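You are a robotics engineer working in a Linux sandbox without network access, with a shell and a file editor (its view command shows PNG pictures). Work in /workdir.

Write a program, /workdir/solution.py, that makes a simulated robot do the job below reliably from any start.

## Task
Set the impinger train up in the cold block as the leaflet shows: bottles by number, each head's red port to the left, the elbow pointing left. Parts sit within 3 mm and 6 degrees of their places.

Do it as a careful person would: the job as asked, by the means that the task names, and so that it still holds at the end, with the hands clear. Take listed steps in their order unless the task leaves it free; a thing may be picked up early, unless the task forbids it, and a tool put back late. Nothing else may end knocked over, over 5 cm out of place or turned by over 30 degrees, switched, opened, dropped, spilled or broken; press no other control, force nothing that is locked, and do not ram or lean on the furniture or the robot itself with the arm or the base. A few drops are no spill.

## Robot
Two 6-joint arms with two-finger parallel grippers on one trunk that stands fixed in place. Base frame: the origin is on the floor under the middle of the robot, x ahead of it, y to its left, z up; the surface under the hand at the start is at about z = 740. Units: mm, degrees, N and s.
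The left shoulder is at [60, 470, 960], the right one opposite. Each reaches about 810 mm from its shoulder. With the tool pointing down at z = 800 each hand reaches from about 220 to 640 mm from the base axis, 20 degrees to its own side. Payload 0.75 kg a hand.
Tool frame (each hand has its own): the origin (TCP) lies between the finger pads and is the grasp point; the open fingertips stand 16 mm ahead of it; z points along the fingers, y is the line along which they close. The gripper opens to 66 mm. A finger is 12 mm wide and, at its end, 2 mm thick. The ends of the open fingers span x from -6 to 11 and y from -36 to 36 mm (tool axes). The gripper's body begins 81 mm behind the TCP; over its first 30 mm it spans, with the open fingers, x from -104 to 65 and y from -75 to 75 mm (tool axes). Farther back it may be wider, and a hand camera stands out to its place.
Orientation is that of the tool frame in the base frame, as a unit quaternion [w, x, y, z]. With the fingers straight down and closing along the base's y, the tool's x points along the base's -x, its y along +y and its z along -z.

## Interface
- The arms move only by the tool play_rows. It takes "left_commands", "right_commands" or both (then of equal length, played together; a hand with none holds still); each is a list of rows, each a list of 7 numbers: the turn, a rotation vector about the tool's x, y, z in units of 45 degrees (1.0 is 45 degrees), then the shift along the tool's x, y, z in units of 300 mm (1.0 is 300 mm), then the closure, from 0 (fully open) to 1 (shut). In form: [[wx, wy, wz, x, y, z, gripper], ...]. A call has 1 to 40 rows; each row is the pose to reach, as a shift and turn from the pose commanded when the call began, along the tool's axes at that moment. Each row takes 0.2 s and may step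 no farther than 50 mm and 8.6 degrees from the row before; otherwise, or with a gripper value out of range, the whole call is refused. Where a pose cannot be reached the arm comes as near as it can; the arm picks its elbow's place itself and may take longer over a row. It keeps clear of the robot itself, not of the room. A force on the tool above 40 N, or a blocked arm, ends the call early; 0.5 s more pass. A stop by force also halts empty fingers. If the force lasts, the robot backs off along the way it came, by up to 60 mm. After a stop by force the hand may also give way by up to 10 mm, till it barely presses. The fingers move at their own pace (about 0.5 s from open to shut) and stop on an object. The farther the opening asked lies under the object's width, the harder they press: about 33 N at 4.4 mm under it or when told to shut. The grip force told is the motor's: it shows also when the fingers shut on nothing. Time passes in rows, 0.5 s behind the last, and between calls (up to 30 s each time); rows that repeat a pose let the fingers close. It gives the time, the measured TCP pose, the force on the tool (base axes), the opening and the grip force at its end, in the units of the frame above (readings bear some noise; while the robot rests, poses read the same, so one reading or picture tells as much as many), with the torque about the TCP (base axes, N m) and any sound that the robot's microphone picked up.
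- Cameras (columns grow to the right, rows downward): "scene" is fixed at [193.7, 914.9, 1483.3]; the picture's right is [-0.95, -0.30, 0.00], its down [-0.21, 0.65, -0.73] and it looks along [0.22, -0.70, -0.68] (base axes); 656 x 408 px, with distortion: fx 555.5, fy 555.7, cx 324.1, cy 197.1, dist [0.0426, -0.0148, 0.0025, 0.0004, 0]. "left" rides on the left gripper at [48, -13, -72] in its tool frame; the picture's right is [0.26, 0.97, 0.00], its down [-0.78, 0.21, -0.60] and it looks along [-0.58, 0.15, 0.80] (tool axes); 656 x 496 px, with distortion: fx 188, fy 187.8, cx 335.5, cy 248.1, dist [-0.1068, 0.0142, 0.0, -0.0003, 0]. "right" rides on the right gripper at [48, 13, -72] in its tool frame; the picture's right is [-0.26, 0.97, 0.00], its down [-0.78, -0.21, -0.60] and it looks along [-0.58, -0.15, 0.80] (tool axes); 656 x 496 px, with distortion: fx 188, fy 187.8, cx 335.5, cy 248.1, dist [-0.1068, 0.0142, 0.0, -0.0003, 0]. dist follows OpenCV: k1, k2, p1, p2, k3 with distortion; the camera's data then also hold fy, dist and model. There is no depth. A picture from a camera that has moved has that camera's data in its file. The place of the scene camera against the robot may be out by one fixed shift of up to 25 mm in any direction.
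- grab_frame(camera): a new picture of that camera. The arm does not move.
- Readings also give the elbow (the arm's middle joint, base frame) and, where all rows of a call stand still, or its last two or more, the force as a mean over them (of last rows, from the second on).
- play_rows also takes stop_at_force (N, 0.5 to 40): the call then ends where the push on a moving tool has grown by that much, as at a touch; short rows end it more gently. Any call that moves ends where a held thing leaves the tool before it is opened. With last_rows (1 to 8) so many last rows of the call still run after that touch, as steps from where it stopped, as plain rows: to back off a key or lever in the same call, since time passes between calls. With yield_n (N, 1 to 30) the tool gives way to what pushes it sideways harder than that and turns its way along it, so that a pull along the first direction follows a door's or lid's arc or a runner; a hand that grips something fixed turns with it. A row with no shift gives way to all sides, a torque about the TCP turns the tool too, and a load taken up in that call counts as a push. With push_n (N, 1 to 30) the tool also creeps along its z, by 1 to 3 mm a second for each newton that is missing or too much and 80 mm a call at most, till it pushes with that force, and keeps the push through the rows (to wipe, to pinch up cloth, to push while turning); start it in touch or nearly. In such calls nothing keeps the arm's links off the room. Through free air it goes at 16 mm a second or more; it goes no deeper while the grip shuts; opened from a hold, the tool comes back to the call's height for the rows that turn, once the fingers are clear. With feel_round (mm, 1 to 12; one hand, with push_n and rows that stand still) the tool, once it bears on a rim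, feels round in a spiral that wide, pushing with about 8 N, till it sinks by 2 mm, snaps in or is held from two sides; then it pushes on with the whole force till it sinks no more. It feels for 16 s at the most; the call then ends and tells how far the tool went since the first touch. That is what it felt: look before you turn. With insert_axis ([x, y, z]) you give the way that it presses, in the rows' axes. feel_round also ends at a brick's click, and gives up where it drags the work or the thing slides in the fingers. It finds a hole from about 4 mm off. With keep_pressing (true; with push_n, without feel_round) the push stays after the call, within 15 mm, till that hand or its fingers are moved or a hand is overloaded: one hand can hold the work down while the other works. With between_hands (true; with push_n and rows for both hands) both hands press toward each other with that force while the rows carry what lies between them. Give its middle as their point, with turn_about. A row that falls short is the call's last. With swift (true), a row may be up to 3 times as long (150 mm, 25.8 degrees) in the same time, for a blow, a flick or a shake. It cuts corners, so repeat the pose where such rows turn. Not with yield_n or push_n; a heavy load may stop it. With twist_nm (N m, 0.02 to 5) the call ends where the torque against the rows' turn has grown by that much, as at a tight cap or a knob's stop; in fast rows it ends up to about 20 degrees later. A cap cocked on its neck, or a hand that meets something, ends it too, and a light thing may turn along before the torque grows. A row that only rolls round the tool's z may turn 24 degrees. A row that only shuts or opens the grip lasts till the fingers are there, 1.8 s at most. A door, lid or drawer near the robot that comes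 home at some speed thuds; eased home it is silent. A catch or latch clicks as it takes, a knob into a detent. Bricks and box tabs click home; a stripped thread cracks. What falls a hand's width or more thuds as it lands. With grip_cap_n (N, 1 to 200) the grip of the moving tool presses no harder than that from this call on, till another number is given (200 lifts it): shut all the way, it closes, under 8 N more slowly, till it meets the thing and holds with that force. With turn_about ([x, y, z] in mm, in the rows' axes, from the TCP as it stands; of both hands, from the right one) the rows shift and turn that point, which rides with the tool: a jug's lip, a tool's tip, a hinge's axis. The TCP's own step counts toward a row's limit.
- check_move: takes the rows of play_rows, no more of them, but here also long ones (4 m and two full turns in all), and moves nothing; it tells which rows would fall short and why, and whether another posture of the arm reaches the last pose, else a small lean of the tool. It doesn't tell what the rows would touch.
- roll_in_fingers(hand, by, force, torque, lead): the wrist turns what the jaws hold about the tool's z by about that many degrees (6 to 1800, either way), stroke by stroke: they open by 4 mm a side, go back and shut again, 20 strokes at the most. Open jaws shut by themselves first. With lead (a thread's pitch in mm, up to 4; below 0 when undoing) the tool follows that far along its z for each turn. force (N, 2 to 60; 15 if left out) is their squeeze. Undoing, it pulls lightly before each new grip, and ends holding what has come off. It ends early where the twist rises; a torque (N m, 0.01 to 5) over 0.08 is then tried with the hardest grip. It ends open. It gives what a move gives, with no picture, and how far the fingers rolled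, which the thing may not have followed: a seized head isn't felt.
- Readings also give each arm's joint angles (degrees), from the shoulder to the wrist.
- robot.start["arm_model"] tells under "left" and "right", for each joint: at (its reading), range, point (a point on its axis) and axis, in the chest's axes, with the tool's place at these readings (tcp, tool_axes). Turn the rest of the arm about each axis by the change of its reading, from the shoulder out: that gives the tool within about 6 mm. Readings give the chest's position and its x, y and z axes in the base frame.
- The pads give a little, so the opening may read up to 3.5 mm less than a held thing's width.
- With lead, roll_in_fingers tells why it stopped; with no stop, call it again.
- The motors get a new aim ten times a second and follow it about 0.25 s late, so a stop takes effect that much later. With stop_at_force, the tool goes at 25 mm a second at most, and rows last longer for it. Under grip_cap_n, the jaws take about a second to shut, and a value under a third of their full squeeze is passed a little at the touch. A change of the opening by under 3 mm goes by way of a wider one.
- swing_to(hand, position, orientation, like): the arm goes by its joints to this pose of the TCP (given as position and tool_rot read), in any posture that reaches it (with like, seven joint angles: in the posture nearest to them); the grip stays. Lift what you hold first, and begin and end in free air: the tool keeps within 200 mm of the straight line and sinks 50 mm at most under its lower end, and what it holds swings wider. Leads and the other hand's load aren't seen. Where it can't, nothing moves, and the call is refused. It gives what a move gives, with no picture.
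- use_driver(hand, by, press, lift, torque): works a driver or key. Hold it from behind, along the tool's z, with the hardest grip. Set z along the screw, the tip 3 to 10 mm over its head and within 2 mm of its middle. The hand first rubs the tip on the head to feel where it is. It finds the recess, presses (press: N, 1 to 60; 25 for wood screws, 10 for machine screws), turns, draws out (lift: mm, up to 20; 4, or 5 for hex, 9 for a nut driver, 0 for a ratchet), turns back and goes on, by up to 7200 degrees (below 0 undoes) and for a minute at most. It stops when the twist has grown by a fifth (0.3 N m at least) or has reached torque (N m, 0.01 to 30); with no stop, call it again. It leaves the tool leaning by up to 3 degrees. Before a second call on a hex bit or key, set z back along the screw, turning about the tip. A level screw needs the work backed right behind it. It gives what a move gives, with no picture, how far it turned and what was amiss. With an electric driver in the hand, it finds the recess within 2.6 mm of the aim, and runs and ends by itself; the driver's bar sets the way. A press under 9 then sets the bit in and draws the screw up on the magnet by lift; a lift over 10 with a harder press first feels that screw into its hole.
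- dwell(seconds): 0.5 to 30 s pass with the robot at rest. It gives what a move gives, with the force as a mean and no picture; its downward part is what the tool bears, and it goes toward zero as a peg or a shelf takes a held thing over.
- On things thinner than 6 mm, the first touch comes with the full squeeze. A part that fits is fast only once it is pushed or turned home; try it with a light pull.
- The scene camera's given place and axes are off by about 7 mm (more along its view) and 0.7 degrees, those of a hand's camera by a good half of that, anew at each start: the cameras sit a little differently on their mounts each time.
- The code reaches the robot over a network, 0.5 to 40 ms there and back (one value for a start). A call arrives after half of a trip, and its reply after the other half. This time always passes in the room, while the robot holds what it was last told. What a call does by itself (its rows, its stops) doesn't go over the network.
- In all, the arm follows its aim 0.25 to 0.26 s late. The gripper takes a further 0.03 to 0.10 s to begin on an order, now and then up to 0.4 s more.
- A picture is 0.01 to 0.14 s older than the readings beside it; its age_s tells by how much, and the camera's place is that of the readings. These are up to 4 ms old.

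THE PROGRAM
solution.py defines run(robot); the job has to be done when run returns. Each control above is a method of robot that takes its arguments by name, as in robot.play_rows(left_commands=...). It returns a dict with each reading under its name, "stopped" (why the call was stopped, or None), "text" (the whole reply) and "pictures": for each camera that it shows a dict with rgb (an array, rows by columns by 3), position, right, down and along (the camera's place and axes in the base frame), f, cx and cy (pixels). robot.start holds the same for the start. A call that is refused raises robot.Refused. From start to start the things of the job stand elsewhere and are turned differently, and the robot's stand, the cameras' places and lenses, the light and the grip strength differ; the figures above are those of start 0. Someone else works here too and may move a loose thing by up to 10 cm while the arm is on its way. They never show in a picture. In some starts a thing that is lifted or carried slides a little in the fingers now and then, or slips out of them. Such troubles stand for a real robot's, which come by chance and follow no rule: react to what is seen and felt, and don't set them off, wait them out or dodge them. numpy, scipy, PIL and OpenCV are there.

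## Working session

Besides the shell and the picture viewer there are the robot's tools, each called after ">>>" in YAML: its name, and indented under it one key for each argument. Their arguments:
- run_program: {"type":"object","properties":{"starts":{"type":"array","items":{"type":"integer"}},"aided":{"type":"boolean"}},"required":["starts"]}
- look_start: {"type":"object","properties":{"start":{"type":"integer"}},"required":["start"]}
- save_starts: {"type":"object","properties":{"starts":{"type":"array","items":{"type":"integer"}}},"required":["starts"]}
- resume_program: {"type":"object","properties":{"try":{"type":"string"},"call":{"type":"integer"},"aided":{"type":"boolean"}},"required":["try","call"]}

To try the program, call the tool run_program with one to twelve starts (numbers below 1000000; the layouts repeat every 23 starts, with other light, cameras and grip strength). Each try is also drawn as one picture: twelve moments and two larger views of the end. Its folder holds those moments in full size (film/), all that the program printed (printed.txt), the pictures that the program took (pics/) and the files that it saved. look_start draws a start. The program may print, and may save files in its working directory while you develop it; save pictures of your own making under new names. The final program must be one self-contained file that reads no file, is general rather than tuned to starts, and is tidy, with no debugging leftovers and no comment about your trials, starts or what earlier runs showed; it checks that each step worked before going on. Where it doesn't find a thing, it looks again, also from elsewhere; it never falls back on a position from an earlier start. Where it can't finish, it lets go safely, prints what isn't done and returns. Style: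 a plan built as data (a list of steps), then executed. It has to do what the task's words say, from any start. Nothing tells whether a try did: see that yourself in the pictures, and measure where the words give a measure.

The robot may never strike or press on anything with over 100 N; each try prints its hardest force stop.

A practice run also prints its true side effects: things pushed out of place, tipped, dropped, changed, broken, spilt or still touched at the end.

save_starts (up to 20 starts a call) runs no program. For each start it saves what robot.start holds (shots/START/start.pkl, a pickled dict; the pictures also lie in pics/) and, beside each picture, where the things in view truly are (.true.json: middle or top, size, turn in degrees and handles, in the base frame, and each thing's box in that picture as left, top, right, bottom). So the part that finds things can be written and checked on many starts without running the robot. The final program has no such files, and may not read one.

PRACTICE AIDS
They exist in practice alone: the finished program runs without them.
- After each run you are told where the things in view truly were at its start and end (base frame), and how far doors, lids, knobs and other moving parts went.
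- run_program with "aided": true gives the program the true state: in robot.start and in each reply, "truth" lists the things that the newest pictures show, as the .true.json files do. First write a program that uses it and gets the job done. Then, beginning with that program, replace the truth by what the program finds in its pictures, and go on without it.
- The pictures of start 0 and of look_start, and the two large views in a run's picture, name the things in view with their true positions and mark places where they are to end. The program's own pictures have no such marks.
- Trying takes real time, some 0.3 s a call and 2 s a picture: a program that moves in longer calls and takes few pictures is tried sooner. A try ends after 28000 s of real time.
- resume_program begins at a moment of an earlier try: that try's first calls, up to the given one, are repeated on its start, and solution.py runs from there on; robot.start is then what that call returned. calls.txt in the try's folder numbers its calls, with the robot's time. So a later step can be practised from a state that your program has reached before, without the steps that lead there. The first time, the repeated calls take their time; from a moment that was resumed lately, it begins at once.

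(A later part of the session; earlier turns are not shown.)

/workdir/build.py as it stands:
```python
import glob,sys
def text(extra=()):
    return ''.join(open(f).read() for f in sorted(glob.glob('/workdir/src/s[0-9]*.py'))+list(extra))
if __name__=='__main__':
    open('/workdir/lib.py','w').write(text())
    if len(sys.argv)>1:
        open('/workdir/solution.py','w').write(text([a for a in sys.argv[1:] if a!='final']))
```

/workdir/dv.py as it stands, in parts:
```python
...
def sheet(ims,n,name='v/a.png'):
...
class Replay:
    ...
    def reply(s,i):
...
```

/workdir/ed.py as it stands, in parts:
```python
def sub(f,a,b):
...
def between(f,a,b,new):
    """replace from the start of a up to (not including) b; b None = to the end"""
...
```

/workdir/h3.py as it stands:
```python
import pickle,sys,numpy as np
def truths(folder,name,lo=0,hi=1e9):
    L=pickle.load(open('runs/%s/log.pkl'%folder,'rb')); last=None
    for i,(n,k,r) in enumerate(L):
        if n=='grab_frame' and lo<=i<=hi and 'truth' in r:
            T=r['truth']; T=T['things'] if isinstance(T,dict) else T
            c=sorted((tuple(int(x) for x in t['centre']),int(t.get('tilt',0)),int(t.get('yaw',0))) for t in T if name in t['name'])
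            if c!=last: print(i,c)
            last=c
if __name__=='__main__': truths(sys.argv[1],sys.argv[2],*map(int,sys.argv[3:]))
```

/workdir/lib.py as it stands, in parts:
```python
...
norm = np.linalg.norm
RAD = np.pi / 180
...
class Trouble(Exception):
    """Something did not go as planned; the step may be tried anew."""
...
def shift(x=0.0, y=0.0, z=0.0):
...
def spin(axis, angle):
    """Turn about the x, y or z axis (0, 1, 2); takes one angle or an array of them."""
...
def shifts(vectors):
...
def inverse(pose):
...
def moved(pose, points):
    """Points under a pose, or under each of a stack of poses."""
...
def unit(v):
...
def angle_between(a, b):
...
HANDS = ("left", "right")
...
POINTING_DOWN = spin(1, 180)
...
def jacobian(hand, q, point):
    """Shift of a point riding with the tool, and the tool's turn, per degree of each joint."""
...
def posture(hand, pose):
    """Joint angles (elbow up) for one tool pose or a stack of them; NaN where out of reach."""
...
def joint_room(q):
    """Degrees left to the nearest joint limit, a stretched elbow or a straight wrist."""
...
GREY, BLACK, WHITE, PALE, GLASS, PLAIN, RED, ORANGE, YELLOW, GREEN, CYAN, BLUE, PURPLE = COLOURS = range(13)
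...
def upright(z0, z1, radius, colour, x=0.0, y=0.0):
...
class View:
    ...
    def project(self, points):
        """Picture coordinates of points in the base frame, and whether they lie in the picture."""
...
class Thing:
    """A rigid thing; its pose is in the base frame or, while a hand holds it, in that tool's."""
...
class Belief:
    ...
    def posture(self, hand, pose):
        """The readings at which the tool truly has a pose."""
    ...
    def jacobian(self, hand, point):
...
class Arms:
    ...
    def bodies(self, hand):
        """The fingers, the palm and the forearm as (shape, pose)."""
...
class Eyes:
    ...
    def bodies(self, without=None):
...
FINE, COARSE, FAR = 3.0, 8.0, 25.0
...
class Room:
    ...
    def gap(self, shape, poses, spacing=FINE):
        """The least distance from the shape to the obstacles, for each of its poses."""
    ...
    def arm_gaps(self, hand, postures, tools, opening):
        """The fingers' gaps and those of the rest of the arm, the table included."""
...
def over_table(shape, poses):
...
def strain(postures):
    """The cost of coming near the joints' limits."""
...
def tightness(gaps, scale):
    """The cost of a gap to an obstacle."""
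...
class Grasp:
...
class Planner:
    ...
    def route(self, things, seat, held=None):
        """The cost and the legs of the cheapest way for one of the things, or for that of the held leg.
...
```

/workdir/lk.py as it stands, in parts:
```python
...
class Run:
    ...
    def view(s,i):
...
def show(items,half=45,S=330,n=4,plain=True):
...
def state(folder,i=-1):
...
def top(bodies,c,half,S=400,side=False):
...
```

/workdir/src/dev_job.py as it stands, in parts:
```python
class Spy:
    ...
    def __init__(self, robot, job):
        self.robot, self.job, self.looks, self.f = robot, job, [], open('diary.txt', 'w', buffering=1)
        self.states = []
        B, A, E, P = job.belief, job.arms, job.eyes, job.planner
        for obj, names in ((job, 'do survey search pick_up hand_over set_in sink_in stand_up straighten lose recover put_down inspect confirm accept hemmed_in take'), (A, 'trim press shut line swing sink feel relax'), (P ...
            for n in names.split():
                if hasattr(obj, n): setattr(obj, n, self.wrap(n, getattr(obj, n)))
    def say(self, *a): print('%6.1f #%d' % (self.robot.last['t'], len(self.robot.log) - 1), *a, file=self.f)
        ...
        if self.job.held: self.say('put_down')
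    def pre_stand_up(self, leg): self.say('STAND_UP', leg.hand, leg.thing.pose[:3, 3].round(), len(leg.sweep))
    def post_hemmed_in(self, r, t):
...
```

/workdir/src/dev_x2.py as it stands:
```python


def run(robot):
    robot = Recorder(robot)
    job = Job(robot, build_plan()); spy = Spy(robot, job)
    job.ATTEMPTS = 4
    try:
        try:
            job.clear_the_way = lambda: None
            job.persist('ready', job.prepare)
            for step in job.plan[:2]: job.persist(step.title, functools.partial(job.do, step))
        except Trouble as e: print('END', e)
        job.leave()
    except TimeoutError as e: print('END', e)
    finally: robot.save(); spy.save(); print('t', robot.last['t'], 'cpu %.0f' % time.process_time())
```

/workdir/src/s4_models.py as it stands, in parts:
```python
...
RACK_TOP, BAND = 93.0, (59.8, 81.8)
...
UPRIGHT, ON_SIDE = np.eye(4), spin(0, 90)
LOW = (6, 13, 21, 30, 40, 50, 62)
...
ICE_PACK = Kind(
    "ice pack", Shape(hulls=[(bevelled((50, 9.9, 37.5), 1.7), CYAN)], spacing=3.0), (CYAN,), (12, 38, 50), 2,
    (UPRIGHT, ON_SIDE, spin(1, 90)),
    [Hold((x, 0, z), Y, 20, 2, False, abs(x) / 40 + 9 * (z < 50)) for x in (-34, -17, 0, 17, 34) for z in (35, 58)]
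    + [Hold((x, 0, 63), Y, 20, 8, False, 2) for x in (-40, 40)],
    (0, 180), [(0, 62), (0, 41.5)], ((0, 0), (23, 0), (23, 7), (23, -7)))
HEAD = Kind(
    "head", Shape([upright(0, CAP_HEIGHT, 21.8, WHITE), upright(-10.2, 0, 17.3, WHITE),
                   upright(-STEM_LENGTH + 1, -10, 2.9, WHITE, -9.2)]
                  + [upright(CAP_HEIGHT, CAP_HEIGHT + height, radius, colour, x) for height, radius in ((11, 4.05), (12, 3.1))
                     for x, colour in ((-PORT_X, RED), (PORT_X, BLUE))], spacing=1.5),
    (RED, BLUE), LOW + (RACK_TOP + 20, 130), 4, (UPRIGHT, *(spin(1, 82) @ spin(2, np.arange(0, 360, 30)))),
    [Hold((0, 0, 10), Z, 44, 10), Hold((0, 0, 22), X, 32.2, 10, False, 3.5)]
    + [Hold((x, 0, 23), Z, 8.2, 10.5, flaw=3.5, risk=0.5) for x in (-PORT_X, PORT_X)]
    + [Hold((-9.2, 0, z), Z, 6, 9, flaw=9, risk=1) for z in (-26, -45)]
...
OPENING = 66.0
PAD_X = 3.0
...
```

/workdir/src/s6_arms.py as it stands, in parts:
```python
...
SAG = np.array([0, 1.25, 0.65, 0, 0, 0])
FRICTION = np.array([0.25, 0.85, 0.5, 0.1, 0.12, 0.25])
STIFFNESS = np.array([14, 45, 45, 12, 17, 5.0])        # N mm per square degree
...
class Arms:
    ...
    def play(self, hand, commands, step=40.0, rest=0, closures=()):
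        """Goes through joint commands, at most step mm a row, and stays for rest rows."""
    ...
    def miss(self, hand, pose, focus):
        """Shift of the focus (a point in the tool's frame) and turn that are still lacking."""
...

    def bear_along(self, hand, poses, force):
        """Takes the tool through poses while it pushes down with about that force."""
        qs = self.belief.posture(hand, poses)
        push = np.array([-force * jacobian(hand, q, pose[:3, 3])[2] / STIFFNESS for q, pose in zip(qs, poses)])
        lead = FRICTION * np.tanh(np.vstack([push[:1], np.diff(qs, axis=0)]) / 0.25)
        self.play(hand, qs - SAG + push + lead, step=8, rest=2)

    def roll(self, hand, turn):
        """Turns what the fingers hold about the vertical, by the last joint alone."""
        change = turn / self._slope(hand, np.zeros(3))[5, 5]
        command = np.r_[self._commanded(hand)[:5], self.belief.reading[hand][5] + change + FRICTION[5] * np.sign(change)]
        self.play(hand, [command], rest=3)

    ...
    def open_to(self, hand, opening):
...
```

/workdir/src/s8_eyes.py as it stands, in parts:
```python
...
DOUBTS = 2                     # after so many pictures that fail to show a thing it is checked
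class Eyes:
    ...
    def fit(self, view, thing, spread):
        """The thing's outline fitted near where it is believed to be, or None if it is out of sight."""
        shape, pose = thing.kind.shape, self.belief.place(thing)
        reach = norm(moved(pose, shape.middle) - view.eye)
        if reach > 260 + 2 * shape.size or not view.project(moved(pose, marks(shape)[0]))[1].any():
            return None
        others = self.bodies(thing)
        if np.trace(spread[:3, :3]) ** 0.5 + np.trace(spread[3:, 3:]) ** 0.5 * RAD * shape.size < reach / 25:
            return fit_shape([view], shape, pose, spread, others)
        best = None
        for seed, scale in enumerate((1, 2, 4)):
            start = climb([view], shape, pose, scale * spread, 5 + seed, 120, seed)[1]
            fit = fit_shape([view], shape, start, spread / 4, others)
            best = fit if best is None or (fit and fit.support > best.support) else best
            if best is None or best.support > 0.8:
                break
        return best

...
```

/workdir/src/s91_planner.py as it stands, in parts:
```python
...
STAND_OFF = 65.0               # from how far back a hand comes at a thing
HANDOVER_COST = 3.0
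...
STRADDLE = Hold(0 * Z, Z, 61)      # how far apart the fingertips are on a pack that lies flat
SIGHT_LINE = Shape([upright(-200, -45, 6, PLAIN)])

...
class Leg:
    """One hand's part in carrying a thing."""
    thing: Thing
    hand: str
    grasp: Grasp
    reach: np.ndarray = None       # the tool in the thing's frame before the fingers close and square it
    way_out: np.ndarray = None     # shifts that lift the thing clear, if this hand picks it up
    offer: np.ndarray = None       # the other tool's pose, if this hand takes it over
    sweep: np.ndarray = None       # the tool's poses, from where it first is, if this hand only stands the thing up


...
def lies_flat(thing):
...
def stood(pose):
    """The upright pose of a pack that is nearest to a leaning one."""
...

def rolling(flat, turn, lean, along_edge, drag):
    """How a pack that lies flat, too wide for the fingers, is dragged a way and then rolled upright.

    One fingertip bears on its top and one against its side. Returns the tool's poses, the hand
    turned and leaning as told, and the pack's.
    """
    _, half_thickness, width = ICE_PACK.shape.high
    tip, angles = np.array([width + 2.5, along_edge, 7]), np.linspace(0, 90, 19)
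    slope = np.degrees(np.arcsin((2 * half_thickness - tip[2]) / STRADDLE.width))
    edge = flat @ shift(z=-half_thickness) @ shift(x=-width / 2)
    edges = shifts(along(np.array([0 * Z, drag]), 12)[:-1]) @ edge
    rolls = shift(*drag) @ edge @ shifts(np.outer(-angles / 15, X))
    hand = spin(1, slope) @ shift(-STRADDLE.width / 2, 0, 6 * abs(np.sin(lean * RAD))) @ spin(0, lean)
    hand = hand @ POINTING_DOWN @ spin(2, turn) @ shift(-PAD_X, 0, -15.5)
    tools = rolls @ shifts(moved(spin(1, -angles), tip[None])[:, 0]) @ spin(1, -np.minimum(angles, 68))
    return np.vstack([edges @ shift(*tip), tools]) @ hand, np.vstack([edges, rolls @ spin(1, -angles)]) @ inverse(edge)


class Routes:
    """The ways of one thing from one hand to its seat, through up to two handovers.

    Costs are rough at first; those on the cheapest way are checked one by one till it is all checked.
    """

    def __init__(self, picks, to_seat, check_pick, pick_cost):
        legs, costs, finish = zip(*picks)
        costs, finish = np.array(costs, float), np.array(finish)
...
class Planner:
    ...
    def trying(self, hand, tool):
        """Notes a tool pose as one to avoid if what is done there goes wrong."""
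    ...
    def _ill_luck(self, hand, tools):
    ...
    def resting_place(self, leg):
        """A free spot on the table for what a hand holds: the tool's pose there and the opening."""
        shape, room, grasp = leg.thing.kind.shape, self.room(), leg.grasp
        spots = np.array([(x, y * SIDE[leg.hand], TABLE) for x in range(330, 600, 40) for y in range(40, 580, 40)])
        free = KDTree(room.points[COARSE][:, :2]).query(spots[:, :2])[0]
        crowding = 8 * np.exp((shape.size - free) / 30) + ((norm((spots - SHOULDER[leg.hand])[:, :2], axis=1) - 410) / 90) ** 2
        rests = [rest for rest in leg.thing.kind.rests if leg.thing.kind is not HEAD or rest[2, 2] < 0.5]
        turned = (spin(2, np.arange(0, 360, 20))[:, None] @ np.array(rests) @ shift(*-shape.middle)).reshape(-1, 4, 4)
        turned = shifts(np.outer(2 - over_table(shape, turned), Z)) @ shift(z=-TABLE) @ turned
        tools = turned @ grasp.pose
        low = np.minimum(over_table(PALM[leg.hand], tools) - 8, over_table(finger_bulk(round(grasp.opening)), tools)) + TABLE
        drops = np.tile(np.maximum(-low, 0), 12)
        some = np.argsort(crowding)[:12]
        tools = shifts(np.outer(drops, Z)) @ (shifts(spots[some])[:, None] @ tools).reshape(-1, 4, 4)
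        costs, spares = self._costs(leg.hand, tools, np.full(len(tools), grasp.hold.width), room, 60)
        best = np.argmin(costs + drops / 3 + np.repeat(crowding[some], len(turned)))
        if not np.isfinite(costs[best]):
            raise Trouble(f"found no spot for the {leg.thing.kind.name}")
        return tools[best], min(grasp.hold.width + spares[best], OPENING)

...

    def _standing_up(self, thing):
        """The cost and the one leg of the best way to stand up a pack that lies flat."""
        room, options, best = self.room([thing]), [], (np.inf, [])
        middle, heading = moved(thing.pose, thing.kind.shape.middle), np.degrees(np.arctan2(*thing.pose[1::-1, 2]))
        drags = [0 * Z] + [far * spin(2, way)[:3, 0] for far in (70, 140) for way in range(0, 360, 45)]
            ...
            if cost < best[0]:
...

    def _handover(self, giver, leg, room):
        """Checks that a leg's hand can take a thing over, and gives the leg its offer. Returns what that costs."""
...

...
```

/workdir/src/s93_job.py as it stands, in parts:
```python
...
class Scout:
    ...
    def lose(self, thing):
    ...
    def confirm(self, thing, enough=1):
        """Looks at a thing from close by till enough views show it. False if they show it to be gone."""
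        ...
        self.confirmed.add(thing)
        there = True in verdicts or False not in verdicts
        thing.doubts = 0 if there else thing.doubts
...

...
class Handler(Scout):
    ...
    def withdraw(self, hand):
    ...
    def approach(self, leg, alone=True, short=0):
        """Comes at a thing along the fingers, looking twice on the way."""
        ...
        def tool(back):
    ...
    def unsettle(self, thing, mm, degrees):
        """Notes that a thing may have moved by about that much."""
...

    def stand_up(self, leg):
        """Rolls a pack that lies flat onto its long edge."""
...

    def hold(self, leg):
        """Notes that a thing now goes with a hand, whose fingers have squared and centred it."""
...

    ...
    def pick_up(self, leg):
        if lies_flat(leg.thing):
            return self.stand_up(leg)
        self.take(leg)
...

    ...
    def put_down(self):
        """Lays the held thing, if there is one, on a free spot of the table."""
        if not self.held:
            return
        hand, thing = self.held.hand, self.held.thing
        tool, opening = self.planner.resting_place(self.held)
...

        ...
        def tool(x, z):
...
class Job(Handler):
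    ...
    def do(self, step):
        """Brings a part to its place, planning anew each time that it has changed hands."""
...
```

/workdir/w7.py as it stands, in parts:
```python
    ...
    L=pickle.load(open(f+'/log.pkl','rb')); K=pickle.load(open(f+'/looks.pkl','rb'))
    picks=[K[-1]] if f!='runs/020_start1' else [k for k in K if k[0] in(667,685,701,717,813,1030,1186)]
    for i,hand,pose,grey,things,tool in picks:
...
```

```bash
cd /workdir && export OMP_NUM_THREADS=1 && cat > e.py <<'E'
from ed import *
f='src/s4_models.py'
sub(f,'''    (RED, BLUE), LOW + (RACK_TOP + 20, 130), 4, (UPRIGHT, *(spin(1, 82) @ spin(2, np.arange(0, 360, 30)))),
''','''    (RED, BLUE), LOW + (RACK_TOP + 20, 130), 4,
    (UPRIGHT, *(spin(1, 82) @ spin(2, np.arange(0, 360, 30))), *(spin(1, 135) @ spin(2, np.arange(0, 360, 45)))),
''')
f='src/s91_planner.py'
sub(f,"leg.thing.kind is not HEAD or rest[2, 2] < 0.5]","leg.thing.kind is not HEAD or abs(rest[2, 2]) < 0.5]")
between(f,"def rolling(","class Routes",'''def rolling(flat, turn, lean, along_edge, drag):
    """How a pack that lies flat, too wide for the fingers, is dragged or, with no drag, rolled upright.

    One fingertip bears on its top and one against its side. Returns the tool's poses, the hand
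    turned and leaning as told, and the pack's motions.
    """
    _, half_thickness, width = ICE_PACK.shape.high
    tip, angles = np.array([width + 2.5, along_edge, 7]), np.linspace(0, 0 if drag.any() else 90, 13)
    slope = np.degrees(np.arcsin((2 * half_thickness - tip[2]) / STRADDLE.width))
    hand = spin(1, slope) @ shift(-STRADDLE.width / 2, 0, 6 * abs(np.sin(lean * RAD))) @ spin(0, lean)
    hand = hand @ POINTING_DOWN @ spin(2, turn) @ shift(-PAD_X, 0, -15.5)
    edge = flat @ shift(-width / 2, 0, -half_thickness)
    edges = shifts(np.linspace(0 * Z, drag, len(angles))) @ edge @ shifts(np.outer(-angles / 15, X))
    tools = edges @ shifts(moved(spin(1, -angles), tip[None])[:, 0]) @ spin(1, -np.minimum(angles, 68)) @ hand
    return tools, edges @ spin(1, -angles) @ inverse(edge)


''')
between(f,"    def _standing_up(","    def _handover(",'''    def _sweep_cost(self, hand, thing, tools, motions, room, bound):
        """What it costs to sweep a thing along; it is worked out in full only if it stays under the bound."""
        passed = np.vstack([tools[[0, -1]] @ shift(z=-STAND_OFF), tools[::2]])
        postures = self.belief.posture(hand, passed)
        cost = strain(postures).max() + self._ill_luck(hand, tools[0])
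        if cost >= bound or np.abs(np.diff(postures[2:], axis=0)).max() > 45:
            return np.inf
        gaps = room.gap(thing.kind.shape, motions[::2] @ thing.pose, COARSE)
        cost += tightness(gaps.min() + max(0, 8 - gaps[0]), 5)
        if cost >= bound:
            return np.inf
        fingers, rest = room.arm_gaps(hand, postures, passed, OPENING)
        return cost + tightness(fingers.min(), 3) + tightness(rest.min(), 7)

    def _sweep(self, thing, drag, room, bound):
        """The cost and the leg of the best way to drag or roll a flat pack, if it costs less than the bound."""
        middle, heading = moved(thing.pose, thing.kind.shape.middle), np.degrees(np.arctan2(*thing.pose[1::-1, 2]))
        best = bound, None
        for along_edge, lean, hand, side, turn in itertools.product((0, -20, 20), (0, -15, 15, -30, 30), HANDS, (0, 180), (90, 270)):
            tools, motions = rolling(shift(*middle) @ spin(2, heading + side), turn, lean, along_edge, drag)
            x = moved(motions[-1], middle)[0]
            cost = (abs(along_edge) + abs(lean)) / 60 + max(340 - x, x - 620, 0) / 20
            cost += self._sweep_cost(hand, thing, tools, motions, room, best[0] - cost) if cost < best[0] else 0
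            if cost < best[0]:
                reach = inverse(thing.pose) @ tools[0]
                best = cost, Leg(thing, hand, Grasp(reach, STRADDLE), reach, sweep=inverse(tools[0]) @ tools)
        return best

    def _standing_up(self, thing):
        """The cost and the first leg of the best way to stand up a flat pack: it may be dragged into the open first."""
        room = self.room([thing])
        cost, leg = self._sweep(thing, 0 * Z, room, 40)
        for drag in [far * spin(2, way)[:3, 0] for far in (70, 140) for way in range(0, 360, 45)]:
            toll = 3 + norm(drag) / 70
            rolled, roll = self._sweep(Thing(thing.kind, shift(*drag) @ thing.pose), 0 * Z, room, cost - toll)
            dragged, first = self._sweep(thing, drag, room, cost - toll - rolled) if roll else (0, None)
            if first:
                cost, leg = toll + rolled + dragged, first
        return (cost + 3 * HANDOVER_COST, [leg]) if leg else (np.inf, [])

''')
sub(f,"if this hand only stands the thing up","if this hand only rolls or drags the thing")
f='src/s6_arms.py'
between(f,"    def bear_along(","    def roll(",'''    def bear_along(self, hand, poses, forces):
        """Takes the tool through poses while it pushes down with about those forces; it makes up for lagging as it goes."""
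        lag, last = np.zeros(3), self.belief.reading[hand]
        for pose, force in zip(poses, forces):
            q = self.belief.posture(hand, shift(*lag) @ pose)
            if not joint_room(q) > -2:
                raise Trouble(f"the {hand} arm can't follow")
            push = -force * jacobian(hand, q, pose[:3, 3])[2] / STIFFNESS
            self.play(hand, [q - SAG + push + FRICTION * np.tanh((q + push - last) / 0.25)], step=8)
            lag[:2] += 0.5 * self.miss(hand, pose, np.zeros(3))[:2]
            last = q + push

''')
f='src/s93_job.py'
between(f,"    def stand_up(","    def hold(",'''    def sweep(self, leg):
        """Rolls a pack that lies flat onto its long edge, or drags it to where that can be done."""
        hand, thing = leg.hand, leg.thing
        self.approach(leg, short=3)
        tools = thing.pose @ leg.reach @ leg.sweep[[*range(len(leg.sweep)), -1, -1]]
        with self.planner.trying(hand, tools[0]):
            self.arms.bear_along(hand, tools[:1], [13])
            self.arms.open_to(hand, leg.grasp.hold.width - 4)
            thing.pose, thing.doubts = tools[-1] @ inverse(leg.reach), DOUBTS
            thing.pose = thing.pose if lies_flat(thing) else stood(thing.pose)
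            self.unsettle(thing, 6, 6)
            try:
                self.arms.bear_along(hand, tools[1:], [6] * len(tools) if lies_flat(thing) else np.clip(np.linspace(27, 2, 14), 0, 13))
            finally:
                self.arms.play(hand, [self.belief.reading[hand] - SAG])
                self.arms.open_to(hand, OPENING)
                self.way_back[hand] = list(shift(z=12) @ self.belief.tool(hand) @ shifts(np.outer((0, -STAND_OFF), Z)))
            self.withdraw(hand)
            if not self.confirm(thing, 2):
                self.lose(thing)
                raise Trouble(f"the {thing.kind.name} has not gone along with the fingers")

''')
sub(f,"return self.stand_up(leg)","return self.sweep(leg)")
sub(f,'''            if not self.held:
                return self.do(step)
''','''            if not self.held:
                return None
''')
sub(f,"there = True in verdicts or False not in verdicts","there = verdicts.count(False) < max(1, 2 * verdicts.count(True))")
f='src/s8_eyes.py'
sub(f,'''        if reach > 260 + 2 * shape.size''','''        if reach > 260 + 2 * shape.size''')
sub(f,'''            best = fit if best is None or (fit and fit.support > best.support) else best
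''','''            if fit and over_table(shape, fit.pose[None])[0] < -18:
                fit.support = 0
            best = fit if best is None or (fit and fit.support > best.support) else best
''')
f='src/dev_job.py'
sub(f,"sink_in stand_up","sink_in sweep")
sub(f,"def pre_stand_up(self, leg): self.say('STAND_UP', leg.hand, leg.thing.pose[:3, 3].round(), len(leg.sweep))","def pre_sweep(self, leg): self.say('SWEEP', leg.hand, leg.thing.pose[:3, 3].round(), 'to', (leg.thing.pose @ leg.reach @ leg.sweep[-1] @ inverse(leg.reach))[:3, 2:].round(1).T.tolist())")
E
python e.py; grep -n "class Fit" -A12 src/s3_vision.py; grep -n "def joint_room" -A6 src/*.py; grep -n "def strain" -A8 src/*.py;  grep -n "def over_table" -A8 src/*.py; grep -n "def tightness" -A6 src/*.py
```

```text
208:class Fit:
209-    pose: np.ndarray
210-    information: np.ndarray    # of the edges alone, on the twist in the shape's axes
211-    pull: np.ndarray           # the edges' gradient at the fitted pose
212-    support: float             # share of the expected outline that shows
213-    count: int                 # outline points that found their edge
214-    expected: int              # those that should have
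215-
216-
217-EDGE_NOISE = 0.6
218-
219-
220-def best_nearby(outlines, pose, spread):
src/s1_geom.py:165:def joint_room(q):
src/s1_geom.py-166-    """Degrees left to the nearest joint limit, a stretched elbow or a straight wrist."""
src/s1_geom.py-167-    spare = np.array([0, 0, 19, 0, 8, 0])
src/s1_geom.py-168-    room = np.minimum(q - JOINT_LOW - spare, JOINT_HIGH - q).min(-1)
src/s1_geom.py-169-    return np.where(np.isnan(room), -99.0, room)
src/s90_room.py:64:def strain(postures):
src/s90_room.py-65-    """The cost of coming near the joints' limits."""
src/s90_room.py-66-    room = joint_room(postures)
src/s90_room.py-67-    return np.where(room < 1, np.inf, 3 * np.maximum(1 - room / 18, 0) ** 2)
src/s90_room.py-68-
src/s90_room.py-69-
src/s90_room.py-70-def tightness(gaps, scale):
src/s90_room.py-71-    """The cost of a gap to an obstacle."""
src/s90_room.py-72-    return np.where(gaps < -4, np.inf, 4 * np.exp(-np.maximum(gaps, -4) / scale))
src/s90_room.py:52:def over_table(shape, poses):
src/s90_room.py-53-    points = shape.skin(COARSE)[0] if shape.rods else np.vstack([corners for corners, _ in shape.hulls])
src/s90_room.py-54-    return (poses[:, 2, :3] @ points.T).min(1) + poses[:, 2, 3] - TABLE
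src/s90_room.py-55-
src/s90_room.py-56-
src/s90_room.py-57-def off_base(hand, tools):
src/s90_room.py-58-    """How far a hand keeps from the foot of its own arm and from the stand that bears it."""
src/s90_room.py-59-    points = moved(tools, PALM[hand].skin(40.0)[0])
src/s90_room.py-60-    foot, stand = points - SHOULDER[hand], points[..., ::2] - STAND_EDGE
src/s90_room.py:70:def tightness(gaps, scale):
src/s90_room.py-71-    """The cost of a gap to an obstacle."""
src/s90_room.py-72-    return np.where(gaps < -4, np.inf, 4 * np.exp(-np.maximum(gaps, -4) / scale))
src/s90_room.py-73-
src/s90_room.py-74-
src/s90_room.py-75-# ---------------------------------------------------------------- grasps
src/s90_room.py-76-
```

```bash
cd /workdir && export OMP_NUM_THREADS=1 && python build.py && cat > w8.py <<'E'
from lk import *
J,(things,seat,held)=state('020_start5')
p=things[0]; p0=p.pose.copy(); rng=np.random.default_rng(1)
for k in range(14):
    if k:
        while True:
            p.pose=shift(rng.uniform(300,680),rng.uniform(-500,600),0)@spin(2,rng.uniform(0,360))@shift(*-moved(p0,ICE_PACK.shape.middle)*(1,1,0))@p0
            g=J.planner.room([p]).gap(ICE_PACK.shape,p.pose[None])[0]
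            if g>0: break
    t=time.time(); c,legs=J.planner.route([p],seat)
    m=moved(p.pose,ICE_PACK.shape.middle)
    if not legs: print(m.round(),'NONE %.1fs'%(time.time()-t)); continue
    l=legs[0]; T=l.thing.pose@l.reach@l.sweep; E=T[-1]@inverse(l.reach)
    print(m.round(),'cost %.1f %.1fs'%(c,time.time()-t),l.hand,'pitch %.0f'%angle_between(T[0][:3,2],-Z),'to',moved(E,ICE_PACK.shape.middle).round())
E
python w8.py
```

```text
[644. 494. 750.] cost 11.5 0.4s left pitch 19 to [604. 549. 781.]
[ 472. -353.  750.] cost 9.7 0.3s right pitch 12 to [ 473. -421.  781.]
[407.  34. 750.] NONE 1.1s
[665. 297. 750.] NONE 0.5s
[ 405. -323.  750.] cost 10.7 0.3s right pitch 12 to [ 434. -385.  781.]
[ 496. -373.  750.] cost 10.7 0.3s right pitch 19 to [ 429. -361.  781.]
[315.  81. 750.] NONE 1.0s
[ 373. -410.  750.] cost 9.3 0.3s right pitch 12 to [ 353. -476.  781.]
[627. 464. 750.] cost 11.0 0.3s left pitch 19 to [598. 526. 781.]
[ 404. -492.  750.] cost 14.1 0.5s right pitch 12 to [ 474. -492.  750.]
[309. 241. 750.] cost 15.2 0.8s left pitch 19 to [317. 173. 781.]
[614. 474. 750.] cost 30.0 0.9s left pitch 19 to [474. 474. 750.]
[ 616. -431.  750.] cost 13.6 0.7s right pitch 12 to [ 566. -481.  750.]
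[576. 219. 750.] NONE 1.1s
```

```bash
cd /workdir && export OMP_NUM_THREADS=1 && cat > w9.py <<'E'
from lk import *
import collections
J,(things,seat,held)=state('020_start5')
p=things[0]; p0=p.pose.copy(); rng=np.random.default_rng(1); ims=[]
for k in range(1,14):
    while True:
        p.pose=shift(rng.uniform(300,680),rng.uniform(-500,600),0)@spin(2,rng.uniform(0,360))@shift(*-moved(p0,ICE_PACK.shape.middle)*(1,1,0))@p0
        g=J.planner.room([p]).gap(ICE_PACK.shape,p.pose[None])[0]
        if g>0: break
    if k not in (2,3,6,13): continue
    thing=p; room=J.planner.room([p])
    middle, heading = moved(thing.pose, thing.kind.shape.middle), np.degrees(np.arctan2(*thing.pose[1::-1, 2]))
    ims.append(top(J.eyes.bodies(),middle,260))
    for drag in [0*Z]+[70 * spin(2, way)[:3, 0] for way in range(0, 360, 90)]:
        C=collections.Counter()
        for along_edge, lean, hand, side, turn in itertools.product((0, -20, 20), (0, -15, 15, -30, 30), HANDS, (0, 180), (90, 270)):
            tools, motions = rolling(shift(*middle) @ spin(2, heading + side), turn, lean, along_edge, drag)
            passed = np.vstack([tools[[0, -1]] @ shift(z=-STAND_OFF), tools[::2]]); postures = J.belief.posture(hand, passed)
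            if np.isinf(strain(postures).max()): C['reach']+=1; continue
            if np.abs(np.diff(postures[2:], axis=0)).max() > 45: C['jump']+=1; continue
            gaps = room.gap(thing.kind.shape, motions[::2] @ thing.pose, COARSE)
            if gaps.min() + max(0, 8 - gaps[0])<-4: C['pack']+=1; continue
            f,r=room.arm_gaps(hand, postures, passed, OPENING)
            C['fingers' if f.min()<-4 else 'rest' if r.min()<-4 else 'ok']+=1
        print(middle.round(),drag.round(),dict(C))
sheet(ims,4)
E
python w9.py
```

```text
[407.  34. 750.] [0. 0. 0.] {'reach': 110, 'fingers': 2, 'jump': 8}
[407.  34. 750.] [70.  0.  0.] {'fingers': 33, 'reach': 79, 'ok': 8}
[407.  34. 750.] [ 0. 70.  0.] {'fingers': 41, 'reach': 79}
[407.  34. 750.] [-70.   0.   0.] {'ok': 22, 'reach': 64, 'fingers': 21, 'rest': 13}
[407.  34. 750.] [ -0. -70.   0.] {'fingers': 48, 'reach': 68, 'ok': 4}
[665. 297. 750.] [0. 0. 0.] {'reach': 120}
[665. 297. 750.] [70.  0.  0.] {'reach': 120}
[665. 297. 750.] [ 0. 70.  0.] {'reach': 102, 'fingers': 18}
[665. 297. 750.] [-70.   0.   0.] {'reach': 102, 'pack': 18}
[665. 297. 750.] [ -0. -70.   0.] {'reach': 106, 'fingers': 12, 'ok': 1, 'rest': 1}
[315.  81. 750.] [0. 0. 0.] {'reach': 100, 'jump': 12, 'rest': 6, 'fingers': 2}
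[315.  81. 750.] [70.  0.  0.] {'pack': 68, 'reach': 52}
[315.  81. 750.] [ 0. 70.  0.] {'pack': 70, 'reach': 50}
[315.  81. 750.] [-70.   0.   0.] {'rest': 63, 'ok': 21, 'reach': 34, 'fingers': 2}
[315.  81. 750.] [ -0. -70.   0.] {'rest': 48, 'ok': 24, 'reach': 46, 'fingers': 2}
[576. 219. 750.] [0. 0. 0.] {'reach': 109, 'jump': 8, 'fingers': 3}
[576. 219. 750.] [70.  0.  0.] {'reach': 102, 'ok': 6, 'rest': 8, 'fingers': 4}
[576. 219. 750.] [ 0. 70.  0.] {'reach': 87, 'fingers': 26, 'rest': 6, 'ok': 1}
[576. 219. 750.] [-70.   0.   0.] {'reach': 87, 'pack': 33}
[576. 219. 750.] [ -0. -70.   0.] {'reach': 95, 'pack': 25}
```

View /workdir/v/a.png

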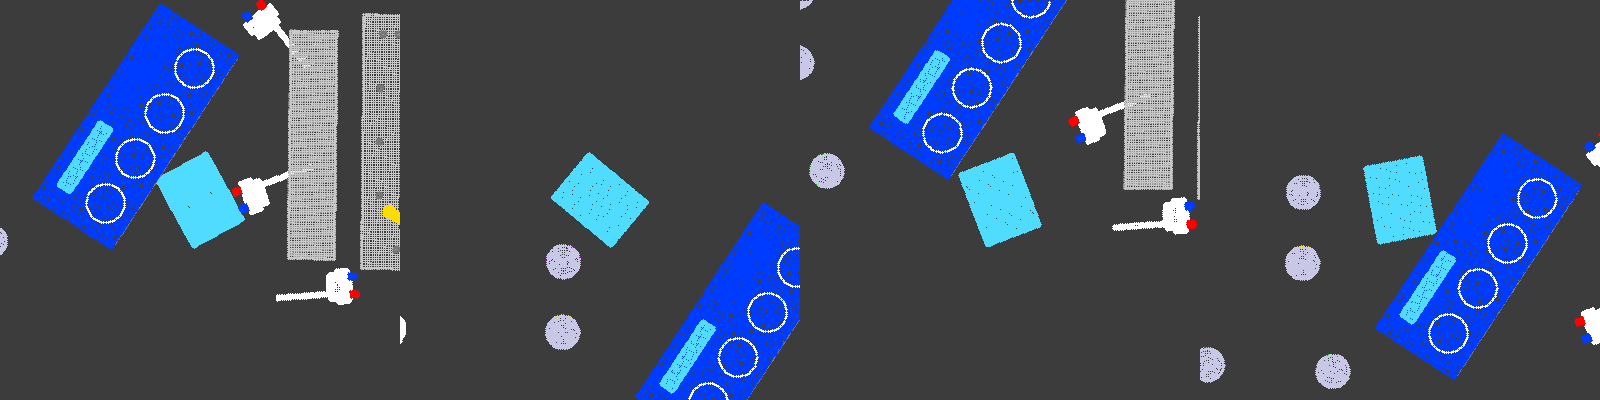

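```bash
cd /workdir && export OMP_NUM_THREADS=1 && cat > e.py <<'E'
from ed import *
f='src/s91_planner.py'
between(f,"def rolling(","class Routes",'''def dragging(middle, drag):
    """The motions of a thing that is dragged by (x, y) and turned about its middle by so many degrees."""
    x, y, turns = np.linspace(0 * Z, drag, SWEEP_STEPS).T
    return shifts(middle + np.c_[x, y, 0 * x]) @ spin(2, turns) @ shift(*-middle)


def rolling(flat, turn, lean, along_edge, drag):
    """How a pack that lies flat, too wide for the fingers, is dragged or, with no drag, rolled upright.

    One fingertip bears on its top and one against its side. Returns the tool's poses, the hand
    turned and leaning as told, and the pack's motions.
    """
    _, half_thickness, width = ICE_PACK.shape.high
    tip, angles = np.array([width + 2.5, along_edge, 7]), np.linspace(0, 0 if any(drag) else 90, SWEEP_STEPS)
    slope = np.degrees(np.arcsin((2 * half_thickness - tip[2]) / STRADDLE.width))
    hand = spin(1, slope) @ shift(-STRADDLE.width / 2, 0, 6 * abs(np.sin(lean * RAD))) @ spin(0, lean)
    hand = hand @ POINTING_DOWN @ spin(2, turn) @ shift(-PAD_X, 0, -15.5)
    edge = flat @ shift(-width / 2, 0, -half_thickness)
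    edges = dragging(flat[:3, 3], drag) @ edge @ shifts(np.outer(-angles / 15, X))
    tools = edges @ shifts(moved(spin(1, -angles), tip[None])[:, 0]) @ spin(1, -np.minimum(angles, 68)) @ hand
    return tools, edges @ spin(1, -angles) @ inverse(edge)


''')
sub(f,"SIGHT_LINE = ","SWEEP_STEPS = 13\nSIGHT_LINE = ")
between(f,"    def _standing_up(","    def _handover(",'''    def _standing_up(self, thing):
        """The cost and the first leg of the best way to stand up a flat pack: it may be dragged into the open first."""
        room, middle = self.room([thing]), moved(thing.pose, thing.kind.shape.middle)
        cost, leg = self._sweep(thing, 0 * Z, room, 25)
        drags = [0 * Z] + [far * spin(2, way)[:3, 0] for far in (60, 130) for way in range(0, 360, 45)]
        for drag in [drag + turn * Z for drag in drags for turn in (0, -45, 45)][1:]:
            toll, there = 3 + norm(drag) / 70, Thing(thing.kind, dragging(middle, drag)[-1] @ thing.pose)
            if toll < cost and room.gap(thing.kind.shape, there.pose[None], COARSE)[0] > 10:
                rolled, roll = self._sweep(there, 0 * Z, room, cost - toll)
                dragged, first = self._sweep(thing, drag, room, cost - toll - rolled) if roll else (0, None)
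                cost, leg = (toll + rolled + dragged, first) if first else (cost, leg)
        return (cost + 3 * HANDOVER_COST, [leg]) if leg else (np.inf, [])

''')
sub(f,"max(340 - x, x - 620, 0) / 20","max(330 - x, x - 620, 0) / 15")
sub('src/s93_job.py',"np.clip(np.linspace(27, 2, 14), 0, 13))","np.minimum(np.linspace(27, 2, len(tools) - 1), 13))")
E
python e.py && python build.py && python w8.py
```

```text
[644. 494. 750.] cost 11.5 0.1s left pitch 19 to [604. 549. 781.]
[ 472. -353.  750.] cost 9.7 0.0s right pitch 12 to [ 473. -421.  781.]
[407.  34. 750.] cost 27.1 0.6s left pitch 12 to [277.  34. 750.]
[665. 297. 750.] NONE 1.1s
[ 405. -323.  750.] cost 10.7 0.1s right pitch 12 to [ 434. -385.  781.]
[ 496. -373.  750.] cost 10.7 0.1s right pitch 19 to [ 429. -361.  781.]
[315.  81. 750.] NONE 1.6s
[ 373. -410.  750.] cost 9.3 0.0s right pitch 12 to [ 353. -476.  781.]
[627. 464. 750.] cost 11.0 0.0s left pitch 19 to [598. 526. 781.]
[ 404. -492.  750.] cost 13.5 0.9s right pitch 12 to [ 404. -492.  750.]
[309. 241. 750.] cost 14.9 0.5s left pitch 19 to [317. 173. 781.]
[614. 474. 750.] cost 15.1 1.3s left pitch 12 to [614. 534. 750.]
[ 616. -431.  750.] cost 13.6 0.8s right pitch 12 to [ 573. -473.  750.]
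[576. 219. 750.] NONE 1.1s
```

```bash
cd /workdir && export OMP_NUM_THREADS=1 && python build.py src/dev_rec.py src/dev_job.py src/dev_x2.py
```

```text
(no output)
```

>>> resume_program:
  try: "027_start5"
  call: 202
  aided: true

```text
start 5: the program ran to its end; ended at 809 s after 133 calls; force stops 0; side effects: none; picture: runs/028_start5/film.png
truly, at the start (base frame, mm): cold block middle [495.0, 120.0, 763.0], turned -33.0 degrees; red impinger bottle middle [351.0, 469.0, 790.0], turned -179.0 degrees; yellow impinger bottle middle [484.0, 347.0, 790.0], turned -31.0 degrees; green impinger bottle middle [345.0, 307.0, 790.0], turned -52.0 degrees; purple impinger bottle middle [575.0, 347.0, 790.0], turned -61.0 degrees; impinger head middle [288.0, -118.0, 756.0], turned 6.0 degrees; impinger head middle [418.0, -63.0, 758.0], turned -158.0 degrees; impinger head middle [561.0, -80.0, 761.0], turned -60.0 degrees; impinger head middle [609.0, -63.0, 758.0], turned 130.0 degrees; bridge tube middle [718.0, -282.0, 765.0], turned -68.0 degrees; bridge tube middle [532.0, -292.0, 765.0], turned 1.0 degrees; bridge tube middle [376.0, -230.0, 773.0], turned 58.0 degrees; inlet elbow middle [294.0, -315.0, 759.0], turned -53.0 degrees; drying tube middle [628.0, -350.0, 780.0], turned 125.0 degrees; ice pack middle [597.0, 485.0, 777.0], turned -173.0 degrees; ice pack middle [642.0, 342.0, 777.0], turned -87.0 degrees
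truly, at the end (base frame, mm): cold block middle [495.0, 120.0, 763.0], turned -33.0 degrees; red impinger bottle middle [351.0, 469.0, 790.0], turned -179.0 degrees; yellow impinger bottle middle [484.0, 347.0, 790.0], turned -31.0 degrees; green impinger bottle middle [345.0, 307.0, 790.0], turned -52.0 degrees; purple impinger bottle middle [575.0, 347.0, 790.0], turned -61.0 degrees; impinger head middle [288.0, -118.0, 756.0], turned 6.0 degrees; impinger head middle [418.0, -63.0, 758.0], turned -158.0 degrees; impinger head middle [459.0, 571.0, 782.0], turned -62.0 degrees; impinger head middle [609.0, -63.0, 758.0], turned 130.0 degrees; bridge tube middle [718.0, -282.0, 765.0], turned -68.0 degrees; bridge tube middle [532.0, -292.0, 765.0], turned 1.0 degrees; bridge tube middle [376.0, -230.0, 773.0], turned 58.0 degrees; inlet elbow middle [294.0, -315.0, 759.0], turned -53.0 degrees; drying tube middle [628.0, -350.0, 780.0], turned 125.0 degrees; ice pack middle [572.0, 110.0, 787.0], turned 147.0 degrees; ice pack middle [455.0, 185.0, 787.0], turned -33.0 degrees
t 808.9 cpu 44
```

```bash
cd /workdir && grep -v "trim" runs/028_start5/diary.txt | cut -c1-150 | head -40;  python h3.py 028_start5 "ice pack" 0 300 | cut -c1-100
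```

```text
 520.3 #0 swing right
 521.1 #1 swing left
 563.2 #28 lacking ['ice pack', 'head']
 563.2 #28 search ['ice pack', 'head']
 604.0 #35 lacking ['ice pack', 'head']
 624.5 #41 lacking ['ice pack', 'head']
 634.8 #47 lacking ['ice pack', 'head']
 664.1 #55 lacking ['ice pack', 'head']
 695.0 #63 lacking []
 695.0 #63 ===== ice pack into slot 1 cpu 41
 695.0 #63 route 10.4 left h12 o66 [622. 521. 751.] tilt 90 pitch 19 skew 0 False
 695.0 #63 SWEEP left [622. 521. 751.] to [[0.2, -0.3, 0.9], [595.8, 557.4, 748.2]]
 708.2 #66   look icek:0.99/151(1.1,1.2)
 710.0 #68   look icek:1.00/120(0.7,0.6)
 738.1 #89 confirm ice pack
 741.5 #91   look icek:1.00/104(21.2,0.6)
 744.7 #93   look icek:1.00/164(1.2,0.3)
 744.7 #93 ===== ice pack into slot 2 cpu 42
 744.7 #93 route 1.2 left h5 o34 [622. 536. 741.] tilt 0 pitch 30 skew 0 [ 0.  0. 55.]
 751.2 #96   look icek:1.00/87(0.6,0.2)
 754.9 #99   look icek:1.00/118(0.2,0.1)
 760.1 #102   shut 20 19.3
 761.8 #104   look *icek:1.00/73(1.2,0.5)
 761.8 #104 route 0.7 left h5 o34
 767.8 #106   look *icek:0.83/103(2.1,0.5) colk:1.00/114(0.5,0.1) rack:NO0.38/54(0.0,0.0)
 774.9 #111   look *icek:?0.55/107(0.0,0.0) colk:0.99/106(0.2,0.0)
 774.9 #111   push_home pitch 30 q [34. 46. 64. -1. 44.  6.]
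 795.9 #122     sink [  0.3  -0.7 -31.4  -1.   -0.4  -0.1] F [0.3, -0.5, 1.5] 
 798.0 #123     line [-0.4  0.9 -1.7 -0.1 -0.2  0.1] F [-4.8, 2.8, 11.4] 
 800.3 #125     press 0 [-0.1  0.9 -1.7 -0.1 -0.2 -0.1] F [-0.8, 2.2, 0.8] 
 800.3 #126   look *icek:0.70/71(0.6,0.4) colk:0.95/62(0.3,0.0)
 803.7 #128     line [ 26.2 -17.  -58.9  -0.2  -0.4  -0.1] F [5.5, -3.2, -0.9] 
 803.7 #129   look colk:1.00/133(0.3,0.0) rack:NO0.34/64(0.0,0.0) icek:0.77/82(1.5,0.3) icek:NO0.00/25(0.0,0.0)
 803.7 #129   SEAT [ 1.3 -0.7 -0.3] 0.3 deg
4 [((455, 185, 787), 0, -33), ((632, 494, 750), 90, -143)]
91 [((455, 185, 787), 0, -33), ((610, 539, 777), 180, -143)]
104 [((455, 185, 787), 0, -33), ((609, 540, 831), 180, -142)]
106 [((455, 185, 787), 0, -33), ((569, 108, 842), 180, 147)]
111 [((455, 185, 787), 0, -33), ((572, 111, 825), 180, 147)]
126 [((455, 185, 787), 0, -33), ((572, 110, 788), 180, 147)]
129 [((455, 185, 787), 0, -33), ((572, 110, 787), 180, 147)]
```

```bash
cd /workdir && export OMP_NUM_THREADS=1 && python - <<'E'
from lk import *
show([('028_start5',93,'ice',None),('028_start5',96,'ice',None),('028_start5',66,'ice',None),('027_start5',57,'ice',None)][:3],half=75,S=420,n=6)
E
python - <<'E'
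import cv2
im=cv2.imread('/workdir/v/a.png'); print(im.shape)
cv2.imwrite('/workdir/v/a.png',cv2.hconcat([im[:420,0:420],im[:420,840:1260],im[:420,1680:2100]]))
E
```

```text
(400, 1600, 3)[ WARN:0@0.230] global loadsave.cpp:275 findDecoder imread_('runs/028_start5/pics/237_right.png'): can't open/read file: check file path/integrity
Traceback (most recent call last):
  File "<stdin>", line 2, in <module>
  File "/workdir/lk.py", line 20, in show
    v,(k,p),others=Run(folder).near(i,name); c=moved(p,np.array(c if c is not None else k.shape.middle,float))
                   ~~~^^^^^^^^
  File "/workdir/lk.py", line 5, in __init__
    s.R=Replay('runs/'+folder); s.looks={l[0]:l for l in pickle.load(open('runs/'+folder+'/looks.pkl','rb'))}
        ~~~~~~^^^^^^^^^^^^^^^^
  File "/workdir/dv.py", line 28, in __init__
    s.start=s.reply(0)
            ~~~~~~~^^^
  File "/workdir/dv.py", line 32, in reply
    r['pictures']={c:dict(p,rgb=cv2.imread('%s/pics/%03d_%s.png'%(s.folder,s.index[i],c))[:,:,::-1].copy()) for c,p in r['pictures'].items()}
                                ~~~~~~~~~~~~~~~~~~~~~~~~~~~~~~~~~~~~~~~~~~~~~~~~~~~~~~~~~^^^^^^^^^^
TypeError: 'NoneType' object is not subscriptable
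```

View /workdir/v/a.png

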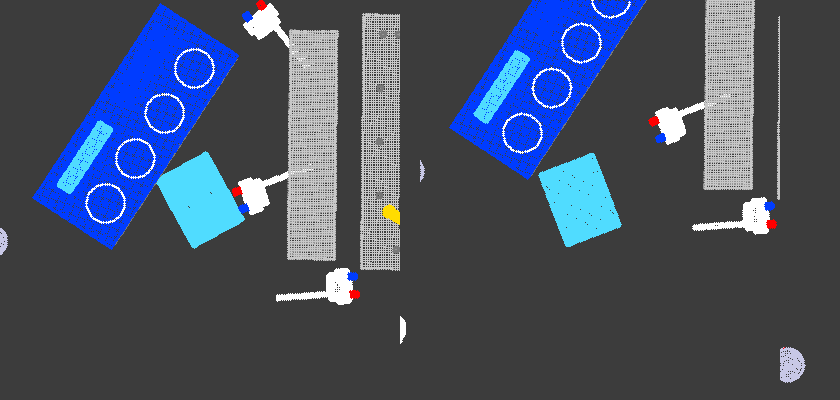

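```bash
cd /workdir && ls runs/028_start5/pics/*.png | tail -12; python - <<'E'
import cv2,glob
f=sorted(glob.glob('/workdir/runs/028_start5/pics/*.png'))
ims=[cv2.imread(f[i]) for i in (-8,-7,-1)]
cv2.imwrite('/workdir/v/a.png',cv2.hconcat([cv2.resize(i[60:440,120:560],None,fx=1.2,fy=1.2) for i in ims]))
E
```

```text
runs/028_start5/pics/308_right.png
runs/028_start5/pics/311_left.png
runs/028_start5/pics/313_left.png
runs/028_start5/pics/337_left.png
runs/028_start5/pics/339_left.png
runs/028_start5/pics/342_left.png
runs/028_start5/pics/345_left.png
runs/028_start5/pics/350_left.png
runs/028_start5/pics/352_left.png
runs/028_start5/pics/358_left.png
runs/028_start5/pics/373_left.png
runs/028_start5/pics/376_left.png
```

View /workdir/v/a.png

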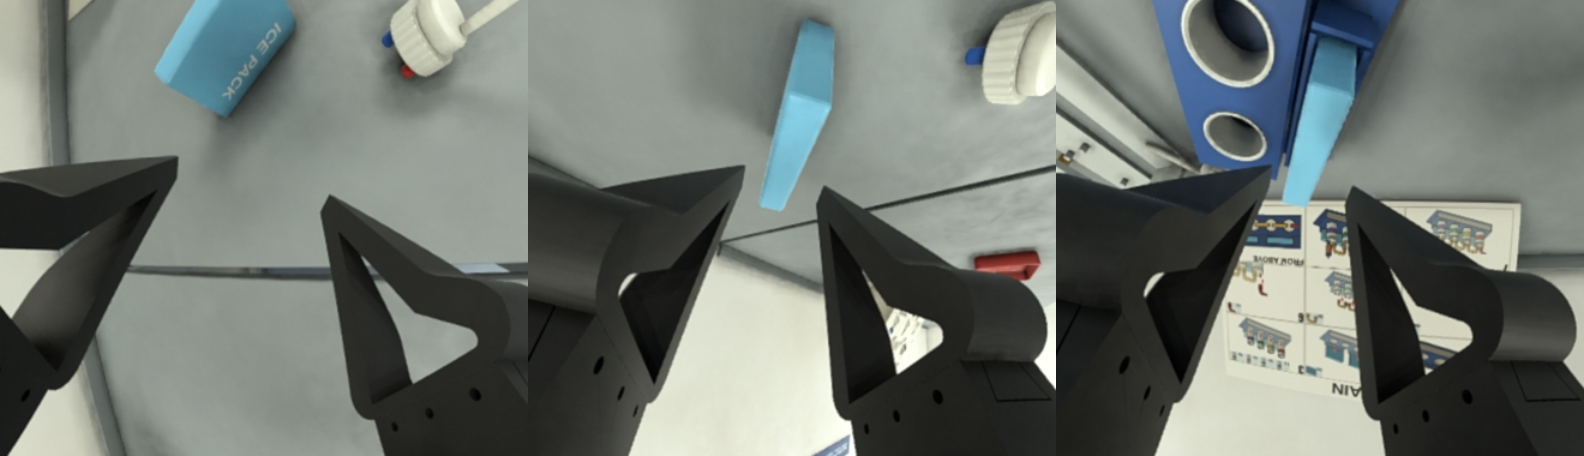

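```bash
cd /workdir && export OMP_NUM_THREADS=1 && cat > w11.py <<'E'
from lk import *
import glob,json
# rectify both broad faces of packs from looks
out=[]
for folder in ('020_start2','020_start5','020_start12','020_start1'):
    R=Run(folder); best={}
    for i in sorted(R.looks)[:26]:
        _,hand,pose,grey,things,tool=R.looks[i]
        for k,(n,p) in enumerate([t for t in things if t[0]=='ice pack']):
            e=moved(inverse(p),pose[:3,3])-(0,0,37.5); s=np.sign(e[1]); q=abs(e[1])/norm(e)**3
            d=unit(moved(p,ICE_PACK.shape.middle)-pose[:3,3])@pose[:3,2]
            if d>0.55 and q>best.get((k,s),(0,))[0]: best[k,s]=(q,i,p)
    for (k,s),(q,i,p) in sorted(best.items()):
        v,_=R.view(i); xs,zs=np.meshgrid(np.linspace(55,-55,220)*s,np.linspace(80,-5,170))
        uv,ins=v.project(moved(p,np.stack([xs,0*xs+s*9.9,zs],-1).reshape(-1,3)))
        im=cv2.remap(R.R.reply(i)['pictures'][v.hand]['rgb'],*uv.reshape(170,220,2).astype(np.float32).transpose(2,0,1),cv2.INTER_LINEAR)[:,:,::-1].copy()
        cv2.putText(im,'%s p%d s%d'%(folder[4:],k,s),(2,165),0,0.45,(0,0,255),1); out.append(im)
while len(out)%6: out.append(0*out[0])
cv2.imwrite('v/a.png',cv2.vconcat([cv2.hconcat(out[i:i+6]) for i in range(0,len(out),6)]))
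E
python w11.py
```

```text
(no output)
```

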